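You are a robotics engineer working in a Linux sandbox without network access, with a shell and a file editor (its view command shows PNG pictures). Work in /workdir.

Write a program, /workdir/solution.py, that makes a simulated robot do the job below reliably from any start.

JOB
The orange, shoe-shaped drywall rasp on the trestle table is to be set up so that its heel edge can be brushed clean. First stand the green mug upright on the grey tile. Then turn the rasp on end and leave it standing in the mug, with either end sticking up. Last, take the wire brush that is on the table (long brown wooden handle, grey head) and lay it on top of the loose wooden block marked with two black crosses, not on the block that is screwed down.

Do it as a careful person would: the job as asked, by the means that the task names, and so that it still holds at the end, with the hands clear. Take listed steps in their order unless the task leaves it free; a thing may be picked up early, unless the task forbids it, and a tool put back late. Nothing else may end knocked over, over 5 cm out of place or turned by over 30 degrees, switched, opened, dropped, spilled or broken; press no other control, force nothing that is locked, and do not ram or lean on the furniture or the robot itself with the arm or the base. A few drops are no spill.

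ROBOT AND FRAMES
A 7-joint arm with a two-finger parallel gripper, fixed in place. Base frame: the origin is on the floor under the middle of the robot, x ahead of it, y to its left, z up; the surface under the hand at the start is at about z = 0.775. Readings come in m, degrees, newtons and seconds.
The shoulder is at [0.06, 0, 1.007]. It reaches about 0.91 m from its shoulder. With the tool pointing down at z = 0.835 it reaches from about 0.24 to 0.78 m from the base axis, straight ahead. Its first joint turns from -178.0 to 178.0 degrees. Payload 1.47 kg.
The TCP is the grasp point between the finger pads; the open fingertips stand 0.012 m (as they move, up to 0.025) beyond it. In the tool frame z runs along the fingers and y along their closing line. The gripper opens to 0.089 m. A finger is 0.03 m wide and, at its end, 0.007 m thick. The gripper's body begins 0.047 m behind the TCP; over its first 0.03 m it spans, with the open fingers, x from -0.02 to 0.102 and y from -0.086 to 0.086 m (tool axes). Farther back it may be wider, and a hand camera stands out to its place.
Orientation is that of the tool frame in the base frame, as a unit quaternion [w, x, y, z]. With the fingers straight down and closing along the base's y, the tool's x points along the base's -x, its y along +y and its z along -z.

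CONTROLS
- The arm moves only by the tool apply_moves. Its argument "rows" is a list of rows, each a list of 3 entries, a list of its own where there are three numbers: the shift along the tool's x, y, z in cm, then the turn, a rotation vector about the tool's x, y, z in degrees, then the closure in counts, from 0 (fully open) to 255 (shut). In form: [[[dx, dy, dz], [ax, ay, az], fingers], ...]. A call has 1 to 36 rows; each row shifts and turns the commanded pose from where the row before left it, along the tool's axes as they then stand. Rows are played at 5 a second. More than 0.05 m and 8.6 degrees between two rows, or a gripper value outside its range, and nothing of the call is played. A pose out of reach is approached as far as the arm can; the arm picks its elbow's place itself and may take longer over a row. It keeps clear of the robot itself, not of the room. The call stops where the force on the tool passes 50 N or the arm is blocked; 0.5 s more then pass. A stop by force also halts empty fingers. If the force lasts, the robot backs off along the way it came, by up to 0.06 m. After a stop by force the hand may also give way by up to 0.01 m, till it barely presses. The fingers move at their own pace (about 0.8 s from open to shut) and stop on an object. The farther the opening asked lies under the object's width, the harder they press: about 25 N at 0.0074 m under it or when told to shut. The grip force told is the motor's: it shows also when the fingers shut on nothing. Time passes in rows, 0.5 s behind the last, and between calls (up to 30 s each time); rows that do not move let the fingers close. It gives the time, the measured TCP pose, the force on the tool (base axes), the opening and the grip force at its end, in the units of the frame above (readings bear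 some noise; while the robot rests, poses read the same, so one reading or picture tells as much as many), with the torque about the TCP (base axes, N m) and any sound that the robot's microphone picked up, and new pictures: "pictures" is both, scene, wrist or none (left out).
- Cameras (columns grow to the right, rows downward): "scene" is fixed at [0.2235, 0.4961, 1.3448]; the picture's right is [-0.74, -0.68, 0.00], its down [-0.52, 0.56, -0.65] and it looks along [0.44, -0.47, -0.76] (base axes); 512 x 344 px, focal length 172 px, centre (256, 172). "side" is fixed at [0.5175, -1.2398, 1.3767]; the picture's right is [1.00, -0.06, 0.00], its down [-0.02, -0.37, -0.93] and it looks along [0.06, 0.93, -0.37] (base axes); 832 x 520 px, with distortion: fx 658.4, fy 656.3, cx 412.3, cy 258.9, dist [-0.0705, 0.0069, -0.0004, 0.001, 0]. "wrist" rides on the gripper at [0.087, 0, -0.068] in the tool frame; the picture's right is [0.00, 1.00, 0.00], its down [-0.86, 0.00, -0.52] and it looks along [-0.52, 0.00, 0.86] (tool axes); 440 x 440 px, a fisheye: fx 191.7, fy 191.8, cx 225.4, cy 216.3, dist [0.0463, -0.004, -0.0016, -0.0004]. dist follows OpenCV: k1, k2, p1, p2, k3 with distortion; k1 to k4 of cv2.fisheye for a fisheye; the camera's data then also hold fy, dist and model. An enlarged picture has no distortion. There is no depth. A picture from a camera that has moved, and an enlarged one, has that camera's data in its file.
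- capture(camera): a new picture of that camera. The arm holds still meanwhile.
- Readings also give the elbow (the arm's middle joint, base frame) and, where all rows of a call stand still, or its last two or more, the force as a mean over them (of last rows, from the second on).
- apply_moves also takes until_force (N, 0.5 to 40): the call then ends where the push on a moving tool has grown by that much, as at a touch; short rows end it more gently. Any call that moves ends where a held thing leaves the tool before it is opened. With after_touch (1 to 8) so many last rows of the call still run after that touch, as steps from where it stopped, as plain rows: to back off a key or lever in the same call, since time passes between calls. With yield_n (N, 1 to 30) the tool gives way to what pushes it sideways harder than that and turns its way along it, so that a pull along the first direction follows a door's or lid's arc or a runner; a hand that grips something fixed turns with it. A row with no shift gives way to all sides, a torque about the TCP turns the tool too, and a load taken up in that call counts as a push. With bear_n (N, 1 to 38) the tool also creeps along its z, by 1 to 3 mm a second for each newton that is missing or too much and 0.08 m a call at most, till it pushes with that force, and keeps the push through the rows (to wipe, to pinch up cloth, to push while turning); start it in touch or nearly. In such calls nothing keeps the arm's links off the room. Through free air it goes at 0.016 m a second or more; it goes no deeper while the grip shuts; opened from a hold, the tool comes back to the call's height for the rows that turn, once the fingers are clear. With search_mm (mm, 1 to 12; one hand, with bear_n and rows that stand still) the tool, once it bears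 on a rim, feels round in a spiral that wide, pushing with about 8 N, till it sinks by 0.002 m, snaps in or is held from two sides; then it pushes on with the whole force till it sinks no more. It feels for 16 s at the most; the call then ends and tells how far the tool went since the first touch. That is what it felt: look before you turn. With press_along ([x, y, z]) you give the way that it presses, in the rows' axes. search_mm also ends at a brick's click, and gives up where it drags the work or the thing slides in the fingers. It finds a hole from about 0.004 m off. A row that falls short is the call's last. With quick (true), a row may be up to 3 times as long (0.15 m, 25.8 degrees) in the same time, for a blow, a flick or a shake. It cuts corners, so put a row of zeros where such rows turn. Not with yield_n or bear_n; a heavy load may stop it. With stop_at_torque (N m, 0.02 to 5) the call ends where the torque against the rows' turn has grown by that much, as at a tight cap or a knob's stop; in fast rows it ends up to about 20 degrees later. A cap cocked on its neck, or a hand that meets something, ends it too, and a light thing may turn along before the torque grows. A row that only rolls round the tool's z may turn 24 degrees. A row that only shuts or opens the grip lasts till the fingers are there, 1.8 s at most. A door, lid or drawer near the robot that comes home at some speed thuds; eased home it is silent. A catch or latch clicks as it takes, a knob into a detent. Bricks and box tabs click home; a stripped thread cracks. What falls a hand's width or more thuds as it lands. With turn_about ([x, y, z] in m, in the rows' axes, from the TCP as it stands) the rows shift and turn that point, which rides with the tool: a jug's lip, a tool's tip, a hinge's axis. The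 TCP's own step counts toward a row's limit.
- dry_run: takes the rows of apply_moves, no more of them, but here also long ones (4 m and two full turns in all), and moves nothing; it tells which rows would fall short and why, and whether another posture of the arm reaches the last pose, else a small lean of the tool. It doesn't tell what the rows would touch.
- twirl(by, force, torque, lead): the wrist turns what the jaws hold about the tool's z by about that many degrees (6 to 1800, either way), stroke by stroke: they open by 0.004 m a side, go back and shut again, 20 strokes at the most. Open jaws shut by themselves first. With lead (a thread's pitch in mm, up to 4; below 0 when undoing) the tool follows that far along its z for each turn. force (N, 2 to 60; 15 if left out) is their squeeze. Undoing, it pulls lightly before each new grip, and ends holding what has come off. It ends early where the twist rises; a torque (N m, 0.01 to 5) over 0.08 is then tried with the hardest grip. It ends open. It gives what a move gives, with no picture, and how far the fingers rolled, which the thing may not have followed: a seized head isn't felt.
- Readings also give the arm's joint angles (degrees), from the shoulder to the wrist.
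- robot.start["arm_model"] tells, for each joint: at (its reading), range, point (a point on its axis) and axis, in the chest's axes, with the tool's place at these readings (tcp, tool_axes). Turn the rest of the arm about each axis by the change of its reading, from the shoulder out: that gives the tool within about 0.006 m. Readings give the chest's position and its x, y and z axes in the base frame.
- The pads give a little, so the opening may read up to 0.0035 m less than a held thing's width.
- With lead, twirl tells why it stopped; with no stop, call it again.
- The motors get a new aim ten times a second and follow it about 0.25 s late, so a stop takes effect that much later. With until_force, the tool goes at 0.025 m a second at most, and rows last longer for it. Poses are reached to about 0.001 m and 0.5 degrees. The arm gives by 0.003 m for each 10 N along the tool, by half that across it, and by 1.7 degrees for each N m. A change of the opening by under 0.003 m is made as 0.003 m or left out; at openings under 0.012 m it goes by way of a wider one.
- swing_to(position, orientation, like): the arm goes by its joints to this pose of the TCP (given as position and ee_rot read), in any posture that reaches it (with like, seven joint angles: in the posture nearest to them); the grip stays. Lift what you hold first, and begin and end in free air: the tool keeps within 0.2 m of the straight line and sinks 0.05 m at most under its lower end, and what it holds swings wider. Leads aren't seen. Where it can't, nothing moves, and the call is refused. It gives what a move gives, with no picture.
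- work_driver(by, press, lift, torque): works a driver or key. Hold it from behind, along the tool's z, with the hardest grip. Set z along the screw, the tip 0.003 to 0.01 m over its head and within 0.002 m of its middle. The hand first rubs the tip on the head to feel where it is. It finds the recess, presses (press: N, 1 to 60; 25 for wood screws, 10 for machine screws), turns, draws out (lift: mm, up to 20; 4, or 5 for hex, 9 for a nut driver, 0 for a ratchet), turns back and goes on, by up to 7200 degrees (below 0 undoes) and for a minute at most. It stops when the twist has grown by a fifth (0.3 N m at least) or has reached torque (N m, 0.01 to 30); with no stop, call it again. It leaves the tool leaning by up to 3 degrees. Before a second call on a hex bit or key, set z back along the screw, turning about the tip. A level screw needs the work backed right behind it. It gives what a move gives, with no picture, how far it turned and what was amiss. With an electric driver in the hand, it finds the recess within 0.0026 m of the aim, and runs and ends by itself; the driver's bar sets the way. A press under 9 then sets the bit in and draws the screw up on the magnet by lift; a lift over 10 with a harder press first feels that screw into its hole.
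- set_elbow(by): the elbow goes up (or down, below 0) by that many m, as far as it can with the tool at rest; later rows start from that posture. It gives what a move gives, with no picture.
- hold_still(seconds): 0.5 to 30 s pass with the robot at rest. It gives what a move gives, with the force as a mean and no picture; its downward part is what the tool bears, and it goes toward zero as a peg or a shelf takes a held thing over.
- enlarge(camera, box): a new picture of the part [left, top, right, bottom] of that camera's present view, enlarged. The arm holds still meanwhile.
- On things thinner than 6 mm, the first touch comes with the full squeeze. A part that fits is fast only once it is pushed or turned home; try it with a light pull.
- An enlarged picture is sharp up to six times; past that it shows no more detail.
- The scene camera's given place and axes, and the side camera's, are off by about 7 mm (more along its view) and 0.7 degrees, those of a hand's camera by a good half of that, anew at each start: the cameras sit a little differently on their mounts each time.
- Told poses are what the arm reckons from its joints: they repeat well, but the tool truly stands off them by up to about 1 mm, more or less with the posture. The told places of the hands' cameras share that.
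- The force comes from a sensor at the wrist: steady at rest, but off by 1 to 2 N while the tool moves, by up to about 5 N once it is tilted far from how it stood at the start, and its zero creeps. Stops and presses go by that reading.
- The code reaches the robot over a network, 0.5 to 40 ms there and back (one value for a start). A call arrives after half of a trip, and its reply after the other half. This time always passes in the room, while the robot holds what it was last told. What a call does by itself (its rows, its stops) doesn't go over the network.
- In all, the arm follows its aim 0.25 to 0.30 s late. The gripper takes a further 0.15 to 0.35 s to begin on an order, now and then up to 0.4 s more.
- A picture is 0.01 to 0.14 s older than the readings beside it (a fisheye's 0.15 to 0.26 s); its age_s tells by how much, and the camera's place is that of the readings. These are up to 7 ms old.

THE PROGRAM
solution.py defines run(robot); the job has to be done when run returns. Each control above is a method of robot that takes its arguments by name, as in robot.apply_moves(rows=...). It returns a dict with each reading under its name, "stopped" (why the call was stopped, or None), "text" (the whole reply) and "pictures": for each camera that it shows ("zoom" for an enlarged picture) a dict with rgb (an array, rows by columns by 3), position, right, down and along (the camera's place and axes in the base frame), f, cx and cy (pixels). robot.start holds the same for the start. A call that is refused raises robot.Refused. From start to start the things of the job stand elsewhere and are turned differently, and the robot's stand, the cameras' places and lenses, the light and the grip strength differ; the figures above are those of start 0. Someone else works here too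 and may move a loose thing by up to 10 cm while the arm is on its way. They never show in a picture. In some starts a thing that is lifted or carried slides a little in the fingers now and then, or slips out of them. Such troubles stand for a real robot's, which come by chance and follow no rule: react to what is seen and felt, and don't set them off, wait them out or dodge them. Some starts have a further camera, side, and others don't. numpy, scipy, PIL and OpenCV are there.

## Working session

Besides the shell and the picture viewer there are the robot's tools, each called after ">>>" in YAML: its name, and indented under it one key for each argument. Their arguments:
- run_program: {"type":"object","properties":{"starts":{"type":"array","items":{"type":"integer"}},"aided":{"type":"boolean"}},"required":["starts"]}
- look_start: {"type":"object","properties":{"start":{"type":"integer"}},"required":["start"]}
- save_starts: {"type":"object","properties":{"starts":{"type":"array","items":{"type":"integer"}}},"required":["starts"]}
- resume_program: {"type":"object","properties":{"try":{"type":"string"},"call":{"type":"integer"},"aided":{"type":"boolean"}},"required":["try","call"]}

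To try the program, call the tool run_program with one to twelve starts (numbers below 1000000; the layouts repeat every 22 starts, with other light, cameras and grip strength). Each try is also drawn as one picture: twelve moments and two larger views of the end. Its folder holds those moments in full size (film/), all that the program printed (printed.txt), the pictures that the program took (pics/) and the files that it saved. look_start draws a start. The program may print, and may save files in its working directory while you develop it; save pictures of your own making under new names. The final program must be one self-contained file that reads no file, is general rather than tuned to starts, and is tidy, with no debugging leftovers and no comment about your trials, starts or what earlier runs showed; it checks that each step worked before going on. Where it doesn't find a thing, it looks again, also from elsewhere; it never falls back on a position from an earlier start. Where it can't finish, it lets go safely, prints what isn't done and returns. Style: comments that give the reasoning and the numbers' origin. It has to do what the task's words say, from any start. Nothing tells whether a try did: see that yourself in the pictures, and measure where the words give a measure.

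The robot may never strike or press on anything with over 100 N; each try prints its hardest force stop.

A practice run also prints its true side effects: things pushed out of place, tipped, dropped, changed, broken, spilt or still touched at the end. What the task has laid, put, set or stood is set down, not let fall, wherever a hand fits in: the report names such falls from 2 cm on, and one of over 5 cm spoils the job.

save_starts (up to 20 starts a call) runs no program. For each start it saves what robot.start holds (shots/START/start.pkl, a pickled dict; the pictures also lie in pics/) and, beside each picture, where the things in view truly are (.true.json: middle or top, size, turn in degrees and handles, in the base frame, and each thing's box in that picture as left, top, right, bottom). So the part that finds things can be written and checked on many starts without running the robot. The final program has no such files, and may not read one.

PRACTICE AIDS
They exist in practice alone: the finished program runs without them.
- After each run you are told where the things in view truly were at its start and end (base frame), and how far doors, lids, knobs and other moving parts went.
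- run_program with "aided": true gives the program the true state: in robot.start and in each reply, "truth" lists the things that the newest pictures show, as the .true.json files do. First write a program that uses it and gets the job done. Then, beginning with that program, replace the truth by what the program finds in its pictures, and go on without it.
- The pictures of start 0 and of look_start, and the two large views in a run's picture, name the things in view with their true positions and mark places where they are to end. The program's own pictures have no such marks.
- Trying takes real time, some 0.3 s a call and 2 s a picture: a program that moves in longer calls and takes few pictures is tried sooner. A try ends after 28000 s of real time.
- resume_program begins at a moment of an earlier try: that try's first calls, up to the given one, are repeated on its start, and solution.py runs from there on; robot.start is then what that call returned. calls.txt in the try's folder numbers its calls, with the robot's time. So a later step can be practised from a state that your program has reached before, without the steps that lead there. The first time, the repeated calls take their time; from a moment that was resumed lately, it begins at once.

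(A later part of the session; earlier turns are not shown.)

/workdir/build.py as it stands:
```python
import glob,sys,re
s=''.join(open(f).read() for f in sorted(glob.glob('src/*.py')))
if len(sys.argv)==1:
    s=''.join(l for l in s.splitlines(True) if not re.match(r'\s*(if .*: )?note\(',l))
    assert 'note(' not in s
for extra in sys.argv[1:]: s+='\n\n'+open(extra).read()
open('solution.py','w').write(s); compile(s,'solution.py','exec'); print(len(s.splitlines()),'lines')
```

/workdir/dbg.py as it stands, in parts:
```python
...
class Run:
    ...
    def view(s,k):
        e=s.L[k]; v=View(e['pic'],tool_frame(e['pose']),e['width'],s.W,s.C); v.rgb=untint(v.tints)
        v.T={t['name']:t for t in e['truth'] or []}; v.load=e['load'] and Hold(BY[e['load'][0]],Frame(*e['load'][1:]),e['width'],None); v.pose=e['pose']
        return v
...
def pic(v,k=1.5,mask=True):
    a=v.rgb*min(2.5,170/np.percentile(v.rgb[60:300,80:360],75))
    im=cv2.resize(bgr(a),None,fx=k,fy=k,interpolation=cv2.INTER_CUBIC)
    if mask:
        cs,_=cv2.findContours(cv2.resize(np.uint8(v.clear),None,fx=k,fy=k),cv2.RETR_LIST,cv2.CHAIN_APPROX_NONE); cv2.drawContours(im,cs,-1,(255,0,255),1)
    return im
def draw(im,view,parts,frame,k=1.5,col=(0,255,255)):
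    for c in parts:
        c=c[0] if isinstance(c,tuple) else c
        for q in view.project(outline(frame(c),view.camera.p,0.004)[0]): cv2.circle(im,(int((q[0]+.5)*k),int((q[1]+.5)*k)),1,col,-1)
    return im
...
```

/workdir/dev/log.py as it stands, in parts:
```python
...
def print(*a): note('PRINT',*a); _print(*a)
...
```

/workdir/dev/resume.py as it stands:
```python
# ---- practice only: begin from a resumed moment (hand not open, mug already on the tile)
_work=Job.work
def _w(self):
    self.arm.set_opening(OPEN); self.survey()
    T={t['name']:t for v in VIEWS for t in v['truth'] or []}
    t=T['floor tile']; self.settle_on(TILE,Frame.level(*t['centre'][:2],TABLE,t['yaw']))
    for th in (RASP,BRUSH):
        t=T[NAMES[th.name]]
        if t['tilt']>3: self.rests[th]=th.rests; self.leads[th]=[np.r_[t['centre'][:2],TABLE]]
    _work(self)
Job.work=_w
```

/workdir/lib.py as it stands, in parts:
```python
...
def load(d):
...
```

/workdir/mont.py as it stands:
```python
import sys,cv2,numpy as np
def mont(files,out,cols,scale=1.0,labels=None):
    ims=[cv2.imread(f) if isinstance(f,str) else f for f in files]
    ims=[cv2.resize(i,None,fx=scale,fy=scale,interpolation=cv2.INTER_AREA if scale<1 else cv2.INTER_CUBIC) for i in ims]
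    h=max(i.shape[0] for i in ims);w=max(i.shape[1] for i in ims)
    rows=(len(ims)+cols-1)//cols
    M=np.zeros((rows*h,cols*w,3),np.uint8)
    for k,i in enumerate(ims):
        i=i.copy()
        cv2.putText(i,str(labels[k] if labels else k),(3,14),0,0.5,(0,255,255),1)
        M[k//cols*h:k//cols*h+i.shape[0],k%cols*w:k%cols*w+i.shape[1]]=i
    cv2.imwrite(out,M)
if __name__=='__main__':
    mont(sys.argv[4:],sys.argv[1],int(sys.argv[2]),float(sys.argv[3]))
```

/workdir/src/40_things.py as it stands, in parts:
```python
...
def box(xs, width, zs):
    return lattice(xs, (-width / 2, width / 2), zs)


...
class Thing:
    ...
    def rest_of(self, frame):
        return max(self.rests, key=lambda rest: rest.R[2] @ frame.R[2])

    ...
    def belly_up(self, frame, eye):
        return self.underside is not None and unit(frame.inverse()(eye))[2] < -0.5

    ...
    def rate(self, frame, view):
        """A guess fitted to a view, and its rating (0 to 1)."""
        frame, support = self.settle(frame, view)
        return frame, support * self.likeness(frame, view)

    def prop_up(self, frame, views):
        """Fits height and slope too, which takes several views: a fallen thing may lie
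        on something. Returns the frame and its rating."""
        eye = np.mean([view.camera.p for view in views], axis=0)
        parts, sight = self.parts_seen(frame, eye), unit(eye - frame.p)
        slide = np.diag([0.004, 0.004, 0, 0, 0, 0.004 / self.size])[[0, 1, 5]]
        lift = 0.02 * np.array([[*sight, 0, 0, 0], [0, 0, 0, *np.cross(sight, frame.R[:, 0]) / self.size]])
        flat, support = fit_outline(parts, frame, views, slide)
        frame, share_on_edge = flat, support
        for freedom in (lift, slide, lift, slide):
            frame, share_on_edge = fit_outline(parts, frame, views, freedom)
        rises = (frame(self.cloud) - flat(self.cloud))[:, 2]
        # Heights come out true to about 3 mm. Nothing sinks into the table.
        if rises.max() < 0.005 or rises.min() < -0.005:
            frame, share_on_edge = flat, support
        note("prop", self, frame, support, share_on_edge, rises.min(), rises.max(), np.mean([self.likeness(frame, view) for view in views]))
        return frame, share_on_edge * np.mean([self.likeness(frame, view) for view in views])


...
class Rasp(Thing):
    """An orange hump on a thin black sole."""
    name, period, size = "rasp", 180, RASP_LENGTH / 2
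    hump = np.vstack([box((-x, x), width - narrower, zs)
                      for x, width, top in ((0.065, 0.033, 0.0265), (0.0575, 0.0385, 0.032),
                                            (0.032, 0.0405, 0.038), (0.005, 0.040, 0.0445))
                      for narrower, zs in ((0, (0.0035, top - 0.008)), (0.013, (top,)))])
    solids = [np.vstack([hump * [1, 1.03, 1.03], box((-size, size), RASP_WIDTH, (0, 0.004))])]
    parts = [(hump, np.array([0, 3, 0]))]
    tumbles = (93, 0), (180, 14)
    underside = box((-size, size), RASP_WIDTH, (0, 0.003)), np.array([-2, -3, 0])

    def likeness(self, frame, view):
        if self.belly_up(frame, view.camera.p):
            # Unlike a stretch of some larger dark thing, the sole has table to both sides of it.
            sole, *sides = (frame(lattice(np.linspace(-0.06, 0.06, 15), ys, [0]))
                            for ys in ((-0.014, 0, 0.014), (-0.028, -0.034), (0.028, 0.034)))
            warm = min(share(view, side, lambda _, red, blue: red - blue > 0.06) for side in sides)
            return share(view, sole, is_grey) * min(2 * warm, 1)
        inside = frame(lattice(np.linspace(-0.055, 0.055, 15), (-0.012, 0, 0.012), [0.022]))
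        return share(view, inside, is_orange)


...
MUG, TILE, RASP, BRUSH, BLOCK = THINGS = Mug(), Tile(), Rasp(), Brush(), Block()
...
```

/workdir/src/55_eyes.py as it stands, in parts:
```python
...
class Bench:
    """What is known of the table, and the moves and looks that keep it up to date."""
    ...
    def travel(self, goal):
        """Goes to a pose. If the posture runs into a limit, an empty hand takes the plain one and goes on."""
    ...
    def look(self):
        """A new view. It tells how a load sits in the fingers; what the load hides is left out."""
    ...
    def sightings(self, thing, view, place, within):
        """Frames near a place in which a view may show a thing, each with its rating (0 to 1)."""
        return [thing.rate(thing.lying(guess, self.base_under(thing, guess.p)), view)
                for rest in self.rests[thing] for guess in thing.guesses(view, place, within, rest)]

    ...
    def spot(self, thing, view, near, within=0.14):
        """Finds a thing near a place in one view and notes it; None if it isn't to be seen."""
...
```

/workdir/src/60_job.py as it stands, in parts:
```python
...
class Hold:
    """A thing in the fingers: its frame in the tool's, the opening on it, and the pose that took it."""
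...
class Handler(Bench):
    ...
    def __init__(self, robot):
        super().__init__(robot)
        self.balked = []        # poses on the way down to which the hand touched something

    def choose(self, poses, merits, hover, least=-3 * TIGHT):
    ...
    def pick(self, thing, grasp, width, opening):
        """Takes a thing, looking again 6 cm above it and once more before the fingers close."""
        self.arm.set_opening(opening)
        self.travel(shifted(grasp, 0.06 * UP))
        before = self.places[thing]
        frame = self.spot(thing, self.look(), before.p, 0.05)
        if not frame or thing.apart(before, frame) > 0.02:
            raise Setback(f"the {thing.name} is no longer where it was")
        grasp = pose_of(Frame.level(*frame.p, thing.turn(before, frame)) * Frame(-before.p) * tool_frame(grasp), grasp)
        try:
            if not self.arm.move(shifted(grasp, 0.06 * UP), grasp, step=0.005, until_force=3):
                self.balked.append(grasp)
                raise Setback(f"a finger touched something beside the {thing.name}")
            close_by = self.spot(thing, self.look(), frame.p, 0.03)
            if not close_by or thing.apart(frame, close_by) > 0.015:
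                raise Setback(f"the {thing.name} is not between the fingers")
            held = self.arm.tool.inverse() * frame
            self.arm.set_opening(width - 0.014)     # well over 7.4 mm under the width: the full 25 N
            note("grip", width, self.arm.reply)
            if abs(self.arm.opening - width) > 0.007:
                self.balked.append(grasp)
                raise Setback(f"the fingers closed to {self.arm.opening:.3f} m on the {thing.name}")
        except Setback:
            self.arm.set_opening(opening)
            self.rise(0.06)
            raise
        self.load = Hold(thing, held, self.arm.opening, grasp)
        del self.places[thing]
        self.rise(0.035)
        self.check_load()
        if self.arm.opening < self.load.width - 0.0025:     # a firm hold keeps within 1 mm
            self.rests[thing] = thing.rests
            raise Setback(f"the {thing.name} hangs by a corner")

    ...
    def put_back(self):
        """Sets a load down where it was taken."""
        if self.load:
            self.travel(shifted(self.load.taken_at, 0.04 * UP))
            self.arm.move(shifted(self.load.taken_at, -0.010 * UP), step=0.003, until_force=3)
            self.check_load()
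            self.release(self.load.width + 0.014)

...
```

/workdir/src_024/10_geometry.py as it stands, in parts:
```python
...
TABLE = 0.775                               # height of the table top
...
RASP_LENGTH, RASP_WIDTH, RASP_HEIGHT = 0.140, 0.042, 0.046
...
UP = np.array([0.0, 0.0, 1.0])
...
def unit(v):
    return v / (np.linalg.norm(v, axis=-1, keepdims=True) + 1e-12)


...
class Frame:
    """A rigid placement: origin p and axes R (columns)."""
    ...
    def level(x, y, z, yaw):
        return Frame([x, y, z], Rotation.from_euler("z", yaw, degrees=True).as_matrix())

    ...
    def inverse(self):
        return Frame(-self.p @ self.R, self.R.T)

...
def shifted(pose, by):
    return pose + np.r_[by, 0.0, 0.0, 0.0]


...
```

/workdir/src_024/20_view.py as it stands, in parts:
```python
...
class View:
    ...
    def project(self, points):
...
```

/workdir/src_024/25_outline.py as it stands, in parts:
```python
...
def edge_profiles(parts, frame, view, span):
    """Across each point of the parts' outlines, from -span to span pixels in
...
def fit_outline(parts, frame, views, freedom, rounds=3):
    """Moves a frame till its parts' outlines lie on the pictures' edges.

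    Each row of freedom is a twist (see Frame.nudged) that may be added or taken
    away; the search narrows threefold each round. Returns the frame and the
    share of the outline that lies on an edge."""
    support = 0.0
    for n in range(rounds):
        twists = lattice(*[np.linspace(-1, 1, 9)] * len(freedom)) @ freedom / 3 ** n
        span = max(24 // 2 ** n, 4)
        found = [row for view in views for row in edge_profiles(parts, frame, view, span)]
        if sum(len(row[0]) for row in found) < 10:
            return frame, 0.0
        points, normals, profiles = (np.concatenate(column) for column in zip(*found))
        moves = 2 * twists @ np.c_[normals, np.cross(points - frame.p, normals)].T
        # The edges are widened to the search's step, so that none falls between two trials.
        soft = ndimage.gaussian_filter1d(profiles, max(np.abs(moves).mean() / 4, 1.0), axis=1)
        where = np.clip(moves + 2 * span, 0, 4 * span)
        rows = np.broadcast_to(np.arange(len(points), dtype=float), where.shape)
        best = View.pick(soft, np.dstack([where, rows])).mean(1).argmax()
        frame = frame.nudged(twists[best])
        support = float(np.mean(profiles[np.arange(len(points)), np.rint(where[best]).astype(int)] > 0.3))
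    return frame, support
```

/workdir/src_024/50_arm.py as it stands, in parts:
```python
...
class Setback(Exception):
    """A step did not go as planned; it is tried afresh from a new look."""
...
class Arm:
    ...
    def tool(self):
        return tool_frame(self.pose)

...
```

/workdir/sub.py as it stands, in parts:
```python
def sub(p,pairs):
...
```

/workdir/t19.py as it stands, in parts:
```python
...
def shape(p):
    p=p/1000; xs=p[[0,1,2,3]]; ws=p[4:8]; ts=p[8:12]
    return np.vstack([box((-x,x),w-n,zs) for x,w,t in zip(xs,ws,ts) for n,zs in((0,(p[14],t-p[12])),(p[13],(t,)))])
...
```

```bash
cd /workdir; cat > t_105.py <<'EOF'
from dbg import *
R=Run('027_start105'); ims=[]
F=Frame([0.4965,0.5887,0.8065],Rotation.from_rotvec([22.8,118.6,112.5],degrees=True).as_matrix())
for k in (43,61,62,63,64,65):
    v=R.view(k); im=pic(v,3.2,False); draw(im,v,RASP.parts,F,3.2); c=(v.project(F.p)*3.2).astype(int)
    x0,y0=np.clip(c-260,0,im.shape[0]-520); ims.append(im[y0:y0+520,x0:x0+520].copy())
print(v.T['drywall rasp'],v.T['mug'],v.T['floor tile'])
mont(ims,'v/a.png',3,1,['43','61','62','63','64','65'])
EOF
python3 t_105.py
```

```text
{'name': 'drywall rasp', 'centre': [0.505, 0.605, 0.804], 'size': [0.14, 0.042, 0.046], 'yaw': -20.0, 'tilt': 96, 'foot_top_z': [0.77, 0.837]} {'name': 'mug', 'centre': [0.401, 0.523, 0.831], 'size': [0.116, 0.078, 0.095], 'yaw': -160.0, 'tilt': 0, 'foot_top_z': [0.784, 0.879], 'handles': [[0.351, 0.504, 0.839]]} {'name': 'floor tile', 'centre': [0.431, 0.534, 0.779], 'size': [0.15, 0.15, 0.009], 'yaw': 94.0, 'tilt': 0, 'foot_top_z': [0.775, 0.784]}
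```

View /workdir/v/a.png

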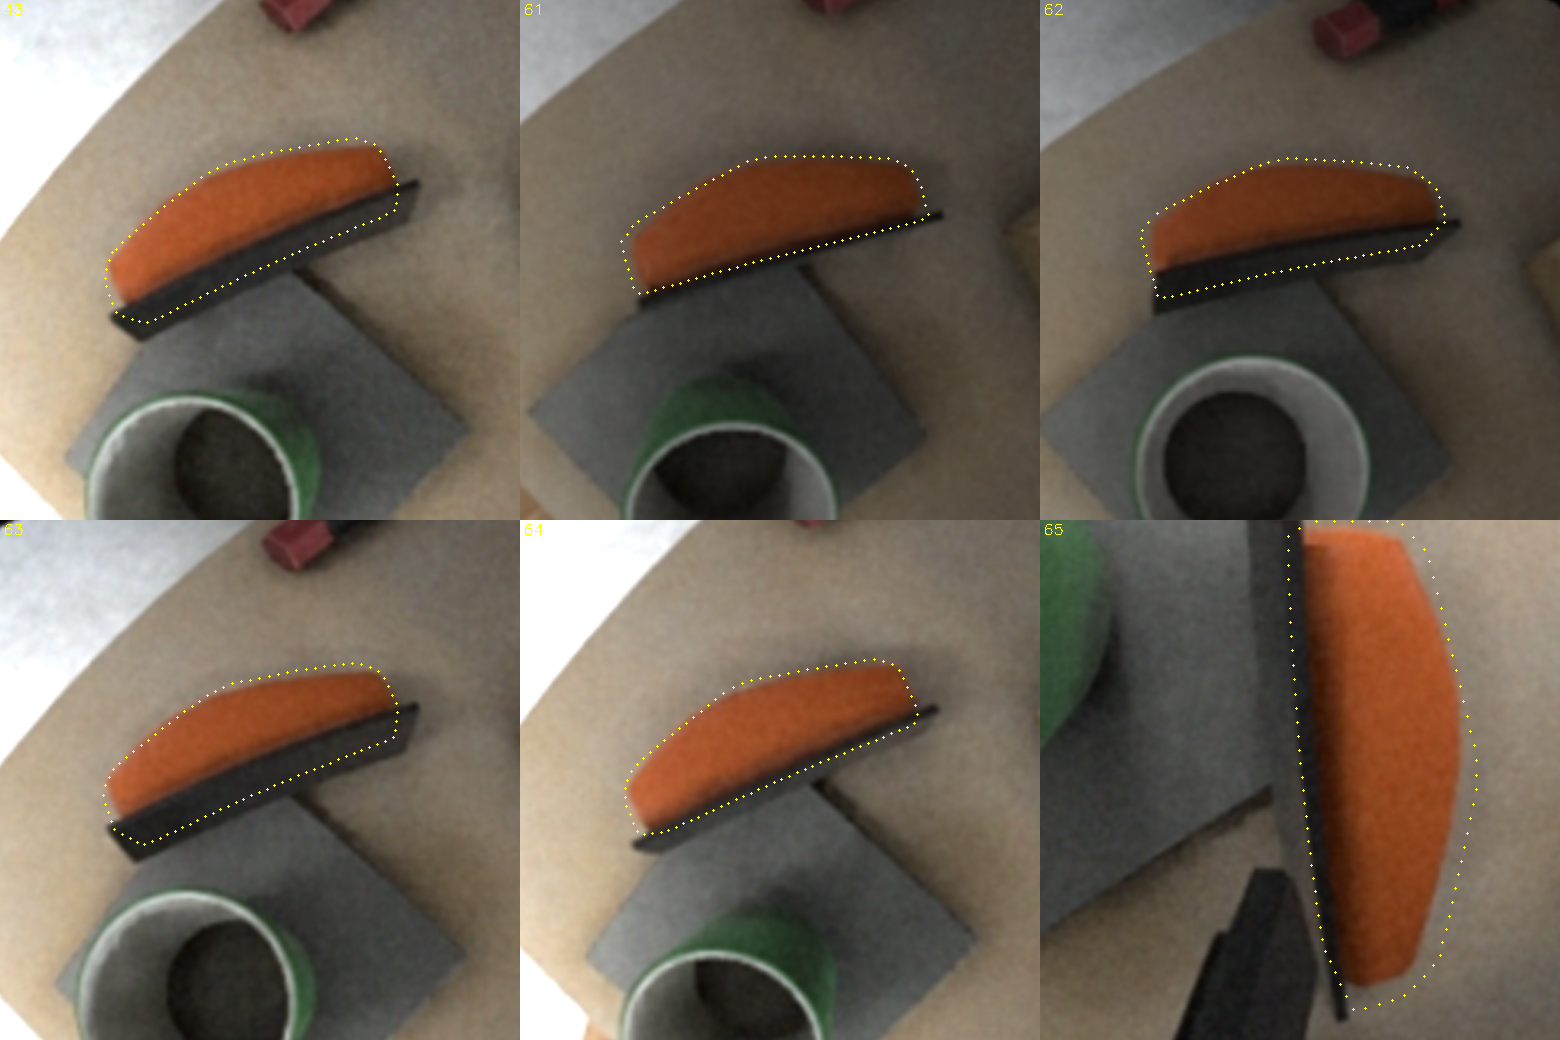

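```bash
cd /workdir; cat > p.py <<'EOF'
from sub import sub
sub('src/40_things.py',[('''        rises = (frame(self.cloud) - flat(self.cloud))[:, 2]
        # Heights come out true to about 3 mm. Nothing sinks into the table.
        if rises.max() < 0.005 or rises.min() < -0.005:
''','''        rises = (frame(self.cloud) - flat(self.cloud))[:, 2]
        # Heights come out true to about 3 mm. Nothing sinks into the table.
        if np.abs(rises).max() < 0.005 or frame(self.cloud)[:, 2].min() < TABLE - 0.005:
'''),
('''    underside = box((-size, size), RASP_WIDTH, (0, 0.003)), np.array([-2, -3, 0])

''','''    underside = box((-size, size), RASP_WIDTH, (0, 0.003)), np.array([-2, -3, 0])

    def parts_seen(self, frame, eye):
        """Seen at a slant from the sole's side, the hump shows only past the sole's near edge."""
        _, y, z = frame.inverse()(eye)
        if z > 0 or self.belly_up(frame, eye):
            return super().parts_seen(frame, eye)
        (hump, contrast), edge = self.parts[0], np.sign(y) * RASP_WIDTH / 2
        return [(np.c_[hump[:, :2], np.maximum(hump[:, 2], z * (hump[:, 1] - edge) / (y - edge))], contrast)]

''')])
EOF
python3 p.py; sed -n '/^def edge_profiles/,/^def fit_outline/p' src/25_outline.py | head -5; grep -n "fit_outline(" src/*.py
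```

```text
def edge_profiles(parts, frame, view, span):
    """Across each point of the parts' outlines, from -span to span pixels in
    half-pixel steps: how much the picture looks like that part's edge (0 to 1).

    A part is (corners, contrast). The contrast weighs the step in tints from
src/25_outline.py:27:def fit_outline(parts, frame, views, freedom, rounds=3):
src/27_calibration.py:39:    frame, _ = fit_outline(tips, mean.tool, [mean], np.c_[axes * 0.012, np.zeros((3, 3))], 5)
src/40_things.py:95:        frame, support = fit_outline(self.parts_seen(frame, view.camera.p), frame, [view], freedom, 4)
src/40_things.py:110:        flat, support = fit_outline(parts, frame, views, slide)
src/40_things.py:113:            frame, share_on_edge = fit_outline(parts, frame, views, freedom)
src/60_job.py:85:            frame, support = fit_outline(RASP.parts_seen(frame, view.camera.p), frame, [view], freedom, 5)
```

```bash
cd /workdir; cat > p.py <<'EOF'
from sub import sub
sub('src/25_outline.py',[('def fit_outline(parts, frame, views, freedom, rounds=3):','def fit_outline(parts_seen, frame, views, freedom, rounds=3):'),
('''    Each row of freedom is a twist (see Frame.nudged) that may be added or taken
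    away; the search narrows threefold each round. Returns the frame and the
    share of the outline that lies on an edge."""''','''    parts_seen(frame, eye) gives the parts. Each row of freedom is a twist (see
    Frame.nudged) that may be added or taken away; the search narrows threefold each
    round. Returns the frame and the share of the outline that lies on an edge."""'''),
('edge_profiles(parts, frame, view, span)]','edge_profiles(parts_seen(frame, view.camera.p), frame, view, span)]')])
sub('src/27_calibration.py',[('fit_outline(tips,','fit_outline(lambda *_: tips,')])
sub('src/40_things.py',[('fit_outline(self.parts_seen(frame, view.camera.p), frame, [view]','fit_outline(self.parts_seen, frame, [view]'),
('''        eye = np.mean([view.camera.p for view in views], axis=0)
        parts, sight = self.parts_seen(frame, eye), unit(eye - frame.p)
''','''        sight = unit(np.mean([view.camera.p for view in views], axis=0) - frame.p)
'''),
('fit_outline(parts, frame, views, slide)','fit_outline(self.parts_seen, frame, views, slide)'),
('fit_outline(parts, frame, views, freedom)','fit_outline(self.parts_seen, frame, views, freedom)')])
sub('src/60_job.py',[('fit_outline(RASP.parts_seen(frame, view.camera.p), frame,','fit_outline(RASP.parts_seen, frame,')])
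EOF
python3 p.py; cat > t_prop.py <<'EOF'
from dbg import *
import re,sys
# replays every 'propped' study of the logged runs with the present code
for d in sorted(glob.glob('runs/02[2-7]_start*'))+sorted(glob.glob('runs/01[348]_start*')):
    if not os.path.exists(d+'/notes.txt'): continue
    L=open(d+'/notes.txt').read().splitlines(); R=None; n=0
    for i,l in enumerate(L):
        m=re.match(r'\[c\d+ v(\d+)\] spot rasp F\((\[.*?\]) rv(\[.*?\])\) propped',l)
        if not m: continue
        R=R or Run(d); k=int(m.group(1)); views=[R.view(j) for j in range(k-3,k+1)]
        t=views[-1].T.get('drywall rasp')
        if not t or t['centre'][2]>0.84: continue
        n+=1
        if n>2 or (t['tilt']==0 and n>1): break
        b=Bench.__new__(Bench); b.rests={RASP:RASP.rests}; b.places={}
        tt=[v.T['floor tile'] for v in views if 'floor tile' in v.T]
        if tt: b.places[TILE]=Frame.level(*tt[0]['centre'][:2],TABLE,tt[0]['yaw'])
        p=np.array(eval(m.group(2)))/1000
        s0=max(b.sightings(RASP,R.view(k-4),p,0.1),key=lambda s:s[1])
        gs=[s0[0]]+[f for v in views[1::2] for f,r in b.sightings(RASP,v,p,0.08) if r>0.3]
        ways=sorted((RASP.prop_up(g,views) for g in gs),key=lambda w:-(w[1]+0.03*w[0].R[2,2].clip(0)))
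        F,r=ways[0]; other=max([w[1] for w in ways if RASP.rest_of(w[0]) is not RASP.rest_of(F)],default=0)
        c=F([0,0,0.023]); tilt=np.degrees(np.arccos(F.R[2,2]))
        nxt=RASP.rate(F,R.view(k+1))[1] if k+1<len(R.L) else -1
        print(d[5:],k,f"first {s0[1]:.2f} r {r:.2f} other {other:.2f} next {nxt:.2f} err {np.round((c-t['centre'])*1000).tolist()} tilt {tilt:.0f}/{t['tilt']} slope {np.degrees(np.arcsin(F.R[2,0])):.0f}",flush=True)
EOF
timeout 560 python3 t_prop.py
```

```text
022_start52 43 first 0.93 r 0.90 other 0.00 next 0.88 err [1.0, -0.0, -0.0] tilt 178/175 slope -2
022_start57 55 first 1.00 r 1.00 other 0.86 next 1.00 err [-1.0, -0.0, 0.0] tilt nan/0 slope 0
022_start64 45 first 1.00 r 1.00 other 0.87 next 1.00 err [0.0, -1.0, 0.0] tilt 0/0 slope 0
022_start70 46 first 1.00 r 1.00 other 0.00 next 1.00 err [2.0, 1.0, 3.0] tilt 166/166 slope -14
024_start73 46 first 0.98 r 0.97 other 0.86 next 0.98 err [1.0, 2.0, 0.0] tilt 0/0 slope 0
024_start87 57 first 1.00 r 1.00 other 0.91 next 1.00 err [-0.0, -2.0, 0.0] tilt nan/0 slope 0
025_start90 50 first 1.00 r 1.00 other 0.88 next 0.98 err [1.0, 1.0, 0.0] tilt nan/0 slope 0
025_start92 48 first 1.00 r 1.00 other 0.91 next 1.00 err [1.0, 0.0, 0.0] tilt 0/0 slope 0
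025_start93 43 first 1.00 r 1.00 other 0.89 next 1.00 err [1.0, 1.0, 0.0] tilt nan/0 slope 0
025_start94 50 first 1.00 r 1.00 other 0.92 next 1.00 err [1.0, -1.0, 0.0] tilt nan/0 slope 0
025_start99 48 first 1.00 r 1.00 other 0.88 next 1.00 err [1.0, -1.0, 0.0] tilt nan/0 slope 0
026_start92 33 first 1.00 r 1.00 other 0.88 next 1.00 err [1.0, -1.0, 0.0] tilt 0/0 slope 0
027_start105 64 first 1.00 r 1.00 other 0.58 next 0.82 err [2.0, 5.0, -2.0] tilt 93/96 slope 7
027_start105 72 first 1.00 r 1.00 other 0.57 next 0.97 err [1.0, 5.0, -2.0] tilt 93/96 slope 7
027_start106 47 first 1.00 r 1.00 other 0.89 next 1.00 err [-1.0, -0.0, 0.0] tilt nan/0 slope 0
014_start23 45 first 1.00 r 1.00 other 0.66 next 0.93 err [2.0, 2.0, 1.0] tilt 93/93 slope 0
014_start24 45 first 1.00 r 1.00 other 0.89 next 1.00 err [2.0, -1.0, 0.0] tilt nan/0 slope 0
014_start25 58 first 1.00 r 0.99 other 0.89 next 0.96 err [0.0, -1.0, 0.0] tilt 0/0 slope 0
014_start26 45 first 1.00 r 1.00 other 0.88 next 1.00 err [0.0, -0.0, 0.0] tilt 0/0 slope 0
014_start27 41 first 1.00 r 1.00 other 0.91 next 1.00 err [-0.0, 0.0, 0.0] tilt nan/0 slope 0
014_start28 49 first 0.93 r 0.94 other 0.77 next 0.96 err [2.0, 0.0, 0.0] tilt 0/0 slope 0
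014_start29 52 first 1.00 r 0.99 other 0.88 next 0.96 err [0.0, 0.0, 0.0] tilt nan/0 slope 0
014_start30 40 first 1.00 r 0.98 other 0.93 next 0.93 err [-1.0, -1.0, 2.0] tilt 1/5 slope -1
018_start51 31 first 1.00 r 1.00 other 0.90 next 1.00 err [-2.0, -2.0, 0.0] tilt 0/0 slope 0/workdir/t_prop.py:23: RuntimeWarning: invalid value encountered in arccos
  c=F([0,0,0.023]); tilt=np.degrees(np.arccos(F.R[2,2]))
```

```bash
cd /workdir; cat > p.py <<'EOF'
from sub import sub
sub('src/60_job.py',[('''        self.balked = []        # poses on the way down to which the hand touched something
''','''        self.balked = []        # poses that came to nothing; others are tried first
'''),
('''        self.travel(shifted(grasp, 0.06 * UP))
        before = self.places[thing]
        frame = self.spot(thing, self.look(), before.p, 0.05)
''','''        self.balked.append(grasp)       # till it has worked
        self.travel(shifted(grasp, 0.06 * UP))
        before = self.places[thing]
        frame = self.spot(thing, self.look(), before.p, 0.05)
'''),
('''                self.balked.append(grasp)
                raise Setback(f"a finger touched''','''                raise Setback(f"a finger touched'''),
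('''                self.balked.append(grasp)
                raise Setback(f"the fingers closed''','''                raise Setback(f"the fingers closed'''),
('''        self.load = Hold(thing, held, self.arm.opening, grasp)
''','''        self.balked.pop()
        self.load = Hold(thing, held, self.arm.opening, grasp)
'''),
('''        """Sets a load down where it was taken."""
        if self.load:
''','''        """Sets a load down where it was taken, to be gripped in another way."""
        if self.load:
            self.balked.append(self.load.taken_at)
''')])
EOF
python3 p.py; python3 build.py dev/log.py dev/resume.py; grep -n capture runs/027_start105/calls.txt | sed -n 40,45p
```

```text
1650 lines
106:106 150.6 s capture
108:108 154.2 s capture
115:115 165.7 s capture
117:117 167.5 s capture
119:119 169.8 s capture
121:121 172.0 s capture
```

>>> resume_program:
  try: "027_start105"
  call: 117
  aided: true

```text
start 105: the program ran to its end; ended at 730 s after 319 calls; force stops 0; side effects: none; picture: runs/028_start105/film.png
truly, at the start (base frame, m): mug middle [0.467, 0.233, 0.822], turned 147.0 degrees; floor tile middle [0.431, 0.534, 0.779], turned 94.0 degrees; drywall rasp middle [0.602, 0.599, 0.798], turned 4.0 degrees; wire brush middle [0.539, -0.337, 0.788], turned -106.0 degrees; marked block middle [0.88, -0.01, 0.794], turned 10.0 degrees; carpenter pencil middle [0.59, 0.0, 0.779], turned 90.0 degrees; screw gun middle [0.691, 0.141, 0.809], turned 75.0 degrees; battery pack middle [0.675, -0.17, 0.861], turned -90.0 degrees; screw gun direction switch middle [0.678, 0.148, 0.812], slid to 0.0 (shut 0.0, open 0.008)
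truly, at the end (base frame, m): mug middle [0.401, 0.524, 0.831], turned -161.0 degrees; floor tile middle [0.431, 0.534, 0.779], turned 94.0 degrees; drywall rasp middle [0.423, 0.54, 0.855], turned 63.0 degrees; wire brush middle [0.908, -0.002, 0.826], turned -170.0 degrees; marked block middle [0.88, -0.01, 0.794], turned 10.0 degrees; first cleat screw middle [0.65, 0.48, 0.819], slid to 0.0 (shut 0.0, open 0.01); wire nut middle [0.605, 0.28, 0.788], turned 0.0 degrees; wire nut middle [0.65, 0.305, 0.788], turned 0.0 degrees; screwdriver middle [0.69, 0.685, 0.787], turned 2.0 degrees; screw gun chuck middle [0.664, 0.246, 0.807], turned to -0.0 degrees (shut 0.0, open 360.0)
truly, parts that move: screw gun direction switch slides from 0 (shut) to 8 (open) mm: 0 at the start, 0 to 0 on the way, 0 at the end; screw gun chuck turns from 0 (shut) to 360 (open) degrees: -0 at the start, -0 to -0 on the way, -0 at the end; screw gun trigger slides from 0 (shut) to 8 (open) mm: -0 at the start, -0 to -0 on the way, -0 at the end; pack six release button turns from 0 (shut) to 12 (open) degrees: -0 at the start, -0 to -0 on the way, -0 at the end; table charger switch turns from 0 (shut) to 52 (open) degrees: -0 at the start, -0 to -0 on the way, -0 at the end; first cleat screw slides from 0 (shut) to 10 (open) mm: 0 at the start, 0 to 0 on the way, 0 at the end; second cleat screw slides from 0 (shut) to 10 (open) mm: 0 at the start, 0 to 0 on the way, 0 at the end; third cleat screw slides from 0 (shut) to 16 (open) mm: -0 at the start, -0 to -0 on the way, -0 at the end
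Trying again: the rasp could not be set down at the mug.
Trying again: the rasp slipped out of the fingers.
Trying again: the rasp could not be set down at the mug.
Trying again: the brush slipped out of the fingers.
```

```bash
cd /workdir; grep -E "PRINT|SHORT|LOWELBOW|orange|spot|choose|straighten|felt|touch |hold|refit|grip" runs/028_start105/notes.txt | cut -c1-215 | sed -n 1,75p
```

```text
[c49 v15] spot rasp F([495.0, 588.0, 806.5] rv[21.5, 119.4, 113.3]) 0.9200 ERR [-10.0, -17.0] -0.4 tilt 96
[c57 v19] spot rasp F([497.6, 587.6, 801.6] rv[28.1, 120.2, 115.9]) propped ERR [-7.4, -17.4] -1.2 tilt 96
[c59 v20] spot mug F([418.4, 529.9, 784.0] rv[-0.0, -0.0, -160.0]) 1.0000 ERR [1.5, 1.1] -0.0 tilt 0
[c67 v24] spot mug F([418.1, 529.6, 784.0] rv[-0.0, -0.0, -160.0]) 1.0000 ERR [1.1, 0.8] -0.0 tilt 0
[c69 v25] spot rasp F([498.2, 587.6, 801.6] rv[27.8, 120.4, 116.0]) 1.0000 ERR [-6.8, -17.4] -0.9 tilt 96
[c77 v29] spot rasp F([498.2, 587.6, 801.6] rv[27.8, 120.4, 116.0]) propped ERR [-6.8, -17.4] -0.9 tilt 96
[c77 v29] choose [0.522, 0.6004, 0.8174, 159.0566, 15.0, -24.0] -0.0022
[c81 v30] spot rasp F([497.9, 588.3, 801.6] rv[27.8, 120.4, 116.0]) 1.0000 ERR [-7.1, -16.7] -0.9 tilt 96
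[c83 v31] spot rasp F([498.9, 589.1, 801.6] rv[28.4, 120.0, 115.7]) 1.0000 ERR [-6.1, -15.9] -1.6 tilt 96
[c84 v31] grip 0.0444 {'stopped': None, 't': 296.0, 'wrist_force': [1.1, 0.3, 3.1], 'torque': [-0.05, -0.03, -0.01], 'width': 0.0483, 'finger_force': 21.9, 'joint angles': [29.8, 62.8, 32.2, 59.6, -5.9, 46.7, -116.4
[c85 v31] choose [0.4948, 0.4079, 0.8151, 26.2917, 9.6139, 3.0] 0.0675
[c89 v31] touch True [0.0008, 0.001, 0.0046, -0.1728, 0.2448, -0.0979] {'stopped': "stopped in row 4: the force on the tool changed by as much as was asked; the commanded pose now lies on the row's line, as far alon
[c94 v32] spot rasp F([501.2, 440.5, 797.5] rv[90.9, 23.1, 22.0]) 1.0000 ERR [-8.8, 19.5] -0.4 tilt 93
[c102 v36] spot rasp F([500.2, 440.5, 797.5] rv[90.9, 23.1, 22.0]) propped ERR [-9.8, 19.5] -0.4 tilt 93
[c102 v36] choose [0.4677, 0.4005, 0.8112, 28.562, 35.0, 0.0] 0.0156
[c106 v37] spot rasp F([501.9, 441.5, 797.5] rv[90.8, 23.4, 22.2]) 0.9541 ERR [-8.1, 20.5] -0.2 tilt 93
[c108 v38] spot rasp F([501.6, 442.9, 797.5] rv[90.9, 23.1, 22.0]) 0.8438 ERR [-8.4, 21.9] -0.4 tilt 93
[c109 v38] grip 0.0404 {'stopped': None, 't': 339.8, 'wrist_force': [0.1, 0.5, 0.4], 'torque': [-0.08, 0.1, 0.0], 'width': 0.0397, 'finger_force': 21.5, 'joint angles': [73.1, 26.9, -34.9, 128.2, -49.2, -7.7, 67.8]}
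[c110 v38] choose [0.4269, 0.5178, 0.91, -50.0, -55.2767, 0.0] 0.0224
[c113 v39] refit 0.8205 [-0.8, -9.9, -0.3]
[c113 v39] hold raspF([28.5, -20.1, 42.1] rv[-86.0, -31.1, -31.1]) believed F([430.8, 546.1, 974.4] rv[103.9, 42.8, -107.0]) TRUE [0.415, 0.531, 0.975] yaw -132.0 tilt 93
[c113 v39] spot mug F([418.4, 529.3, 784.0] rv[-0.0, -0.0, -165.0]) 1.0000 ERR [1.5, 0.4] -5.0 tilt 0
[c114 v39] touch True [-0.0005, 0.0002, 0.0824, -0.015, -0.1224, -0.1212] {'stopped': "stopped in row 9: the force on the tool changed by as much as was asked; the commanded pose now lies on the row's line, as far a
[c114 v39] PRINT no bearing
[c115 v39] choose [0.4285, 0.5193, 0.9109, -40.0, -50.2368, 0.0] 0.0228
[c118 v40] refit 0.8362 [0.5, 1.9, -0.1]
[c118 v40] hold raspF([29.4, -20.3, 41.9] rv[-86.2, -30.4, -30.4]) believed F([430.9, 544.0, 973.6] rv[97.9, 44.2, -96.9]) TRUE [0.417, 0.526, 0.975] yaw 173.0 tilt 94
[c118 v40] spot mug F([418.8, 529.3, 784.0] rv[-0.0, -0.0, -160.0]) 1.0000 ERR [1.8, 0.4] -0.0 tilt 0
[c119 v40] touch True [-0.0002, 0.0002, 0.082, 0.2917, -0.2345, -0.0389] {'stopped': "stopped in row 9: the force on the tool changed by as much as was asked; the commanded pose now lies on the row's line, as far al
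[c119 v40] PRINT no bearing
[c120 v40] choose [0.4248, 0.5163, 0.9112, -60.0, -51.1917, -0.0] 0.0225
[c123 v41] refit 0.8120 [-0.3, 2.8, -0.0]
[c123 v41] hold raspF([29.9, -20.3, 40.9] rv[-86.5, -29.3, -29.3]) believed F([436.1, 537.4, 973.6] rv[110.5, 28.2, -109.5]) TRUE [0.417, 0.526, 0.975] yaw 157.0 tilt 94
[c123 v41] spot mug F([418.8, 529.3, 784.0] rv[-0.0, -0.0, -160.0]) 1.0000 ERR [1.8, 0.4] -0.0 tilt 0
[c124 v41] touch True [0.0001, 0.0006, 0.0817, -0.0553, 0.2238, 0.0228] {'stopped': "stopped in row 9: the force on the tool changed by as much as was asked; the commanded pose now lies on the row's line, as far alo
[c124 v41] PRINT no bearing
[c125 v41] choose [0.42, 0.5149, 0.9106, -80.0, -52.5976, -0.0] 0.0205
[c128 v42] refit 0.8347 [1.8, 2.9, -0.3]
[c128 v42] hold raspF([32.0, -20.6, 41.2] rv[-86.8, -28.1, -28.1]) believed F([438.4, 531.5, 972.9] rv[121.8, 9.4, -120.7]) TRUE [0.417, 0.527, 0.975] yaw 126.0 tilt 95
[c128 v42] spot mug F([418.4, 529.3, 784.0] rv[-0.0, -0.0, -160.0]) 1.0000 ERR [1.5, 0.4] -0.0 tilt 0
[c129 v42] touch True [-0.0003, 0.0007, 0.0796, -0.1673, -0.07, -0.1689] {'stopped': "stopped in row 9: the force on the tool changed by as much as was asked; the commanded pose now lies on the row's line, as far al
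[c129 v42] PRINT no bearing
[c130 v42] choose [0.4066, 0.538, 0.9121, 150.0, -54.0565, -0.0] 0.0191
[c134 v43] refit 0.8843 [0.8, -0.0, 0.3]
[c134 v43] hold raspF([32.6, -20.4, 41.7] rv[-86.8, -28.1, -28.1]) believed F([408.7, 512.7, 972.9] rv[-46.9, 81.1, 47.0]) TRUE [0.419, 0.532, 0.976] yaw -5.0 tilt 95
[c134 v43] spot mug F([417.8, 529.3, 784.0] rv[-0.0, -0.0, -155.0]) 1.0000 ERR [0.8, 0.4] 5.0 tilt 0
[c135 v43] touch True [0.0006, 0.0002, 0.0785, -0.3475, -0.3283, -0.0747] {'stopped': "stopped in row 9: the force on the tool changed by as much as was asked; the commanded pose now lies on the row's line, as far a
[c135 v43] PRINT no bearing
[c136 v43] PRINT Trying again: the rasp could not be set down at the mug.
[c144 v44] spot rasp F([500.9, 440.6, 797.5] rv[90.4, 25.8, 24.5]) 1.0000 ERR [-11.1, 18.6] -1.2 tilt 93
[c152 v48] spot rasp F([500.9, 440.6, 797.5] rv[90.4, 25.8, 24.5]) propped ERR [-11.1, 18.6] -1.2 tilt 93
[c152 v48] choose [0.4686, 0.3975, 0.811, 31.8301, 25.0, 0.0] 0.0253
[c156 v49] spot rasp F([500.9, 441.6, 797.5] rv[90.3, 26.2, 24.9]) 0.9737 ERR [-11.1, 19.6] -0.6 tilt 93
[c158 v50] spot rasp F([501.9, 443.3, 797.5] rv[90.3, 26.2, 24.9]) 0.8480 ERR [-10.1, 21.3] -0.6 tilt 93
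[c159 v50] grip 0.0404 {'stopped': None, 't': 429.6, 'wrist_force': [-0.3, 0.3, 0.4], 'torque': [-0.08, 0.01, -0.01], 'width': 0.0384, 'finger_force': 22.5, 'joint angles': [45.9, 22.0, -3.2, 126.3, -24.8, 7.7, 34.9
[c160 v50] PRINT Trying again: the rasp slipped out of the fingers.
[c163 v51] spot mug F([417.8, 530.3, 784.0] rv[-0.0, -0.0, -160.0]) 1.0000 ERR [0.8, 1.4] -0.0 tilt 0
[c165 v52] spot tile F([431.3, 534.7, 775.0] rv[0.0, 0.0, 93.5]) 0.4306 ERR [0.3, 0.7] -0.5 tilt 0
[c165 v52] spot tile F([431.3, 534.7, 775.0] rv[0.0, 0.0, 93.5]) 1.0000 outline ERR [0.3, 0.7] -0.5 tilt 0
[c165 v52] orange 0.0000
[c167 v53] spot rasp F([491.3, 439.9, 797.5] rv[89.8, 28.3, 26.8]) 1.0000 ERR [-11.7, 17.9] -0.1 tilt 93
[c175 v57] spot rasp F([491.3, 439.9, 797.5] rv[89.8, 28.3, 26.8]) propped ERR [-11.7, 17.9] -0.1 tilt 93
[c175 v57] choose [0.4613, 0.395, 0.811, 34.9231, 25.0, 0.0] 0.0129
[c179 v58] spot rasp F([491.3, 440.9, 797.5] rv[89.8, 28.3, 26.8]) 0.9561 ERR [-11.7, 18.9] -0.1 tilt 93
[c181 v59] spot rasp F([491.9, 442.5, 797.5] rv[89.8, 28.5, 27.0]) 0.8353 ERR [-11.1, 20.5] 0.2 tilt 93
[c182 v59] grip 0.0404 {'stopped': None, 't': 464.9, 'wrist_force': [-0.2, 0.5, 0.5], 'torque': [-0.05, 0.03, 0.01], 'width': 0.0387, 'finger_force': 21.7, 'joint angles': [43.1, 21.0, -0.7, 127.7, -28.4, 7.1, 35.1]
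[c183 v59] choose [0.429, 0.5198, 0.9118, -40.0, -64.8093, 0.0] 0.0216
[c186 v60] refit 0.8268 [0.6, -7.8, 0.2]
[c186 v60] hold raspF([37.9, -19.6, 38.2] rv[-87.9, -22.8, -22.8]) believed F([427.7, 545.8, 974.3] rv[96.9, 49.7, -100.1]) TRUE [0.415, 0.528, 0.976] yaw -119.0 tilt 92
[c186 v60] spot mug F([417.4, 528.9, 784.0] rv[-0.0, -0.0, -160.0]) 0.5333 ERR [0.5, 0.1] -0.0 tilt 0
[c186 v60] spot mug F([417.4, 528.9, 784.0] rv[-0.0, -0.0, -160.0]) 1.0000 outline ERR [0.5, 0.1] -0.0 tilt 0
[c187 v60] touch True [0.0001, -0.0001, 0.082, -0.0779, 0.1526, 0.0935] {'stopped': "stopped in row 9: the force on the tool changed by as much as was asked; the commanded pose now lies on the row's line, as far alo
[c187 v60] PRINT no bearing
[c188 v60] choose [0.422, 0.5146, 0.9137, -70.0, -60.9631, 0.0] 0.0213
[c191 v61] refit 0.8359 [0.2, 4.3, -0.3]
```

```bash
cd /workdir; cat > t_side.py <<'EOF'
from dbg import *
R=Run('028_start105'); ims=[]
for k in (39,41,43,60):
    v=R.view(k); F=v.tool*v.load.frame; im=pic(v,2.4,False); draw(im,v,RASP.parts_seen(F,v.camera.p),F,2.4); ims.append(im[100:800,180:880].copy())
    t=v.T['drywall rasp']; print(k,((np.array(t['centre'])-F([0,0,0.023]))@F.R*1000).round(1),t['tilt'],t['foot_top_z'],v.tool.R[:,1].round(2),F.R[:,2].round(2))
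mont(ims,'v/a.png',2,.8,['39','41','43','60'])
EOF
python3 t_side.py; grep -E "inhand" runs/028_start105/notes.txt | sed -n 5,12p | cut -c1-200;  grep -E "touch |PRINT|grip|refit" runs/028_start105/notes.txt | tail -22 | cut -c1-130
```

```text
39 [-1.2 -2.4 -1.6] 93 [0.904, 1.047] [-0.77 -0.64 -0.  ] [-0.77 -0.64 -0.  ]
41 [-1.8  1.4 -1.2] 94 [0.902, 1.048] [-0.87 -0.5  -0.  ] [-0.87 -0.5  -0.  ]
43 [-2.4  0.6 -1.7] 95 [0.902, 1.05] [ 0.5   0.87 -0.  ] [ 0.5   0.87 -0.  ]
60 [-1.  -1.5 -1. ] 92 [0.905, 1.047] [-0.64 -0.77 -0.  ] [-0.64 -0.77 -0.  ]
[c110 v38] inhand apply_moves t=341.3 d(tool)=[-3.0, -1.0, -0.0] tilt 92 vs 90 foot 0.808 w 0.0397 F [-0.1, 0.6, -1.1] T [-0.14, 0.13, -0.02]
[c112 v38] inhand apply_moves t=348.7 d(tool)=[-2.0, -2.0, 1.0] tilt 93 vs 90 foot 0.904 w 0.0392 F [-1.0, -0.2, -1.1] T [-0.06, -0.11, -0.04]
[c114 v39] inhand apply_moves t=351.0 d(tool)=[-0.0, -1.0, -2.0] tilt 94 vs 90 foot 0.873 w 0.0392 F [-1.0, 0.0, 0.0] T [0.01, -0.06, 0.0]
[c115 v39] inhand apply_moves t=352.4 d(tool)=[0.0, -2.0, -2.0] tilt 94 vs 90 foot 0.901 w 0.0392 F [-0.9, -0.2, -1.2] T [-0.03, -0.08, -0.03]
[c117 v39] inhand apply_moves t=354.4 d(tool)=[0.0, -0.0, -2.0] tilt 94 vs 90 foot 0.902 w 0.0392 F [-0.6, -0.4, -1.4] T [0.0, -0.06, -0.01]
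[c119 v40] inhand apply_moves t=356.8 d(tool)=[-1.0, -1.0, -2.0] tilt 94 vs 90 foot 0.873 w 0.0392 F [-1.0, -0.2, -0.3] T [0.06, -0.06, -0.03]
[c120 v40] inhand apply_moves t=358.1 d(tool)=[-1.0, -1.0, -2.0] tilt 94 vs 90 foot 0.903 w 0.0392 F [-0.7, -0.4, -1.2] T [-0.01, -0.08, -0.03]
[c122 v40] inhand apply_moves t=360.5 d(tool)=[-0.0, -1.0, -2.0] tilt 94 vs 90 foot 0.902 w 0.0392 F [-0.8, 0.0, -1.0] T [-0.08, -0.05, -0.01]
[c187 v60] touch True [0.0001, -0.0001, 0.082, -0.0779, 0.1526, 0.0935] {'stopped': "stopped in row 9: the force on the tool chang
[c187 v60] PRINT no bearing
[c191 v61] refit 0.8359 [0.2, 4.3, -0.3]
[c192 v61] touch True [-0.0006, 0.0006, 0.081, 0.0912, 0.279, 0.0569] {'stopped': "stopped in row 10: the force on the tool change
[c192 v61] PRINT no bearing
[c196 v62] refit 0.7328 [1.7, 1.2, 0.3]
[c197 v62] touch True [-0.0002, 0.0004, 0.0789, 0.1636, -0.0662, 0.1972] {'stopped': "stopped in row 10: the force on the tool cha
[c197 v62] PRINT no bearing
[c201 v63] refit 0.7388 [-2.3, 9.9, -1.4]
[c202 v63] touch True [-0.0007, -0.0001, 0.0804, 0.0882, 0.1034, 0.0396] {'stopped': "stopped in row 10: the force on the tool cha
[c202 v63] PRINT no bearing
[c206 v64] refit 0.6214 [3.5, 12.6, -0.3]
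[c207 v64] touch True [-0.0008, -0.0, 0.0799, -0.105, -0.1009, 0.2027] {'stopped': "stopped in row 10: the force on the tool chang
[c207 v64] PRINT no bearing
[c208 v64] PRINT Trying again: the rasp could not be set down at the mug.
[c230 v71] grip 0.0404 {'stopped': None, 't': 546.9, 'wrist_force': [-0.4, 1.0, 0.6], 'torque': [-0.11, 0.06, -0.01], 'width': 0.0
[c235 v72] refit 0.8860 [-0.4, -5.3, -0.6]
[c237 v72] touch True [-0.0005, 0.0001, -0.0027, -0.0052, -0.3011, -0.0243] {'stopped': "stopped in row 9: the force on the tool c
[c281 v90] grip 0.0220 {'stopped': None, 't': 651.2, 'wrist_force': [-0.1, 0.0, 0.6], 'torque': [-0.07, 0.05, 0.02], 'width': 0.02
[c282 v90] PRINT Trying again: the brush slipped out of the fingers.
[c304 v98] grip 0.0220 {'stopped': None, 't': 700.4, 'wrist_force': [0.1, 0.1, 0.7], 'torque': [-0.11, 0.06, 0.02], 'width': 0.022
[c310 v99] touch True [0.0007, 0.0003, 0.0002, -0.0556, 0.1577, 0.2904] {'stopped': "stopped in row 7: the force on the tool chang
```

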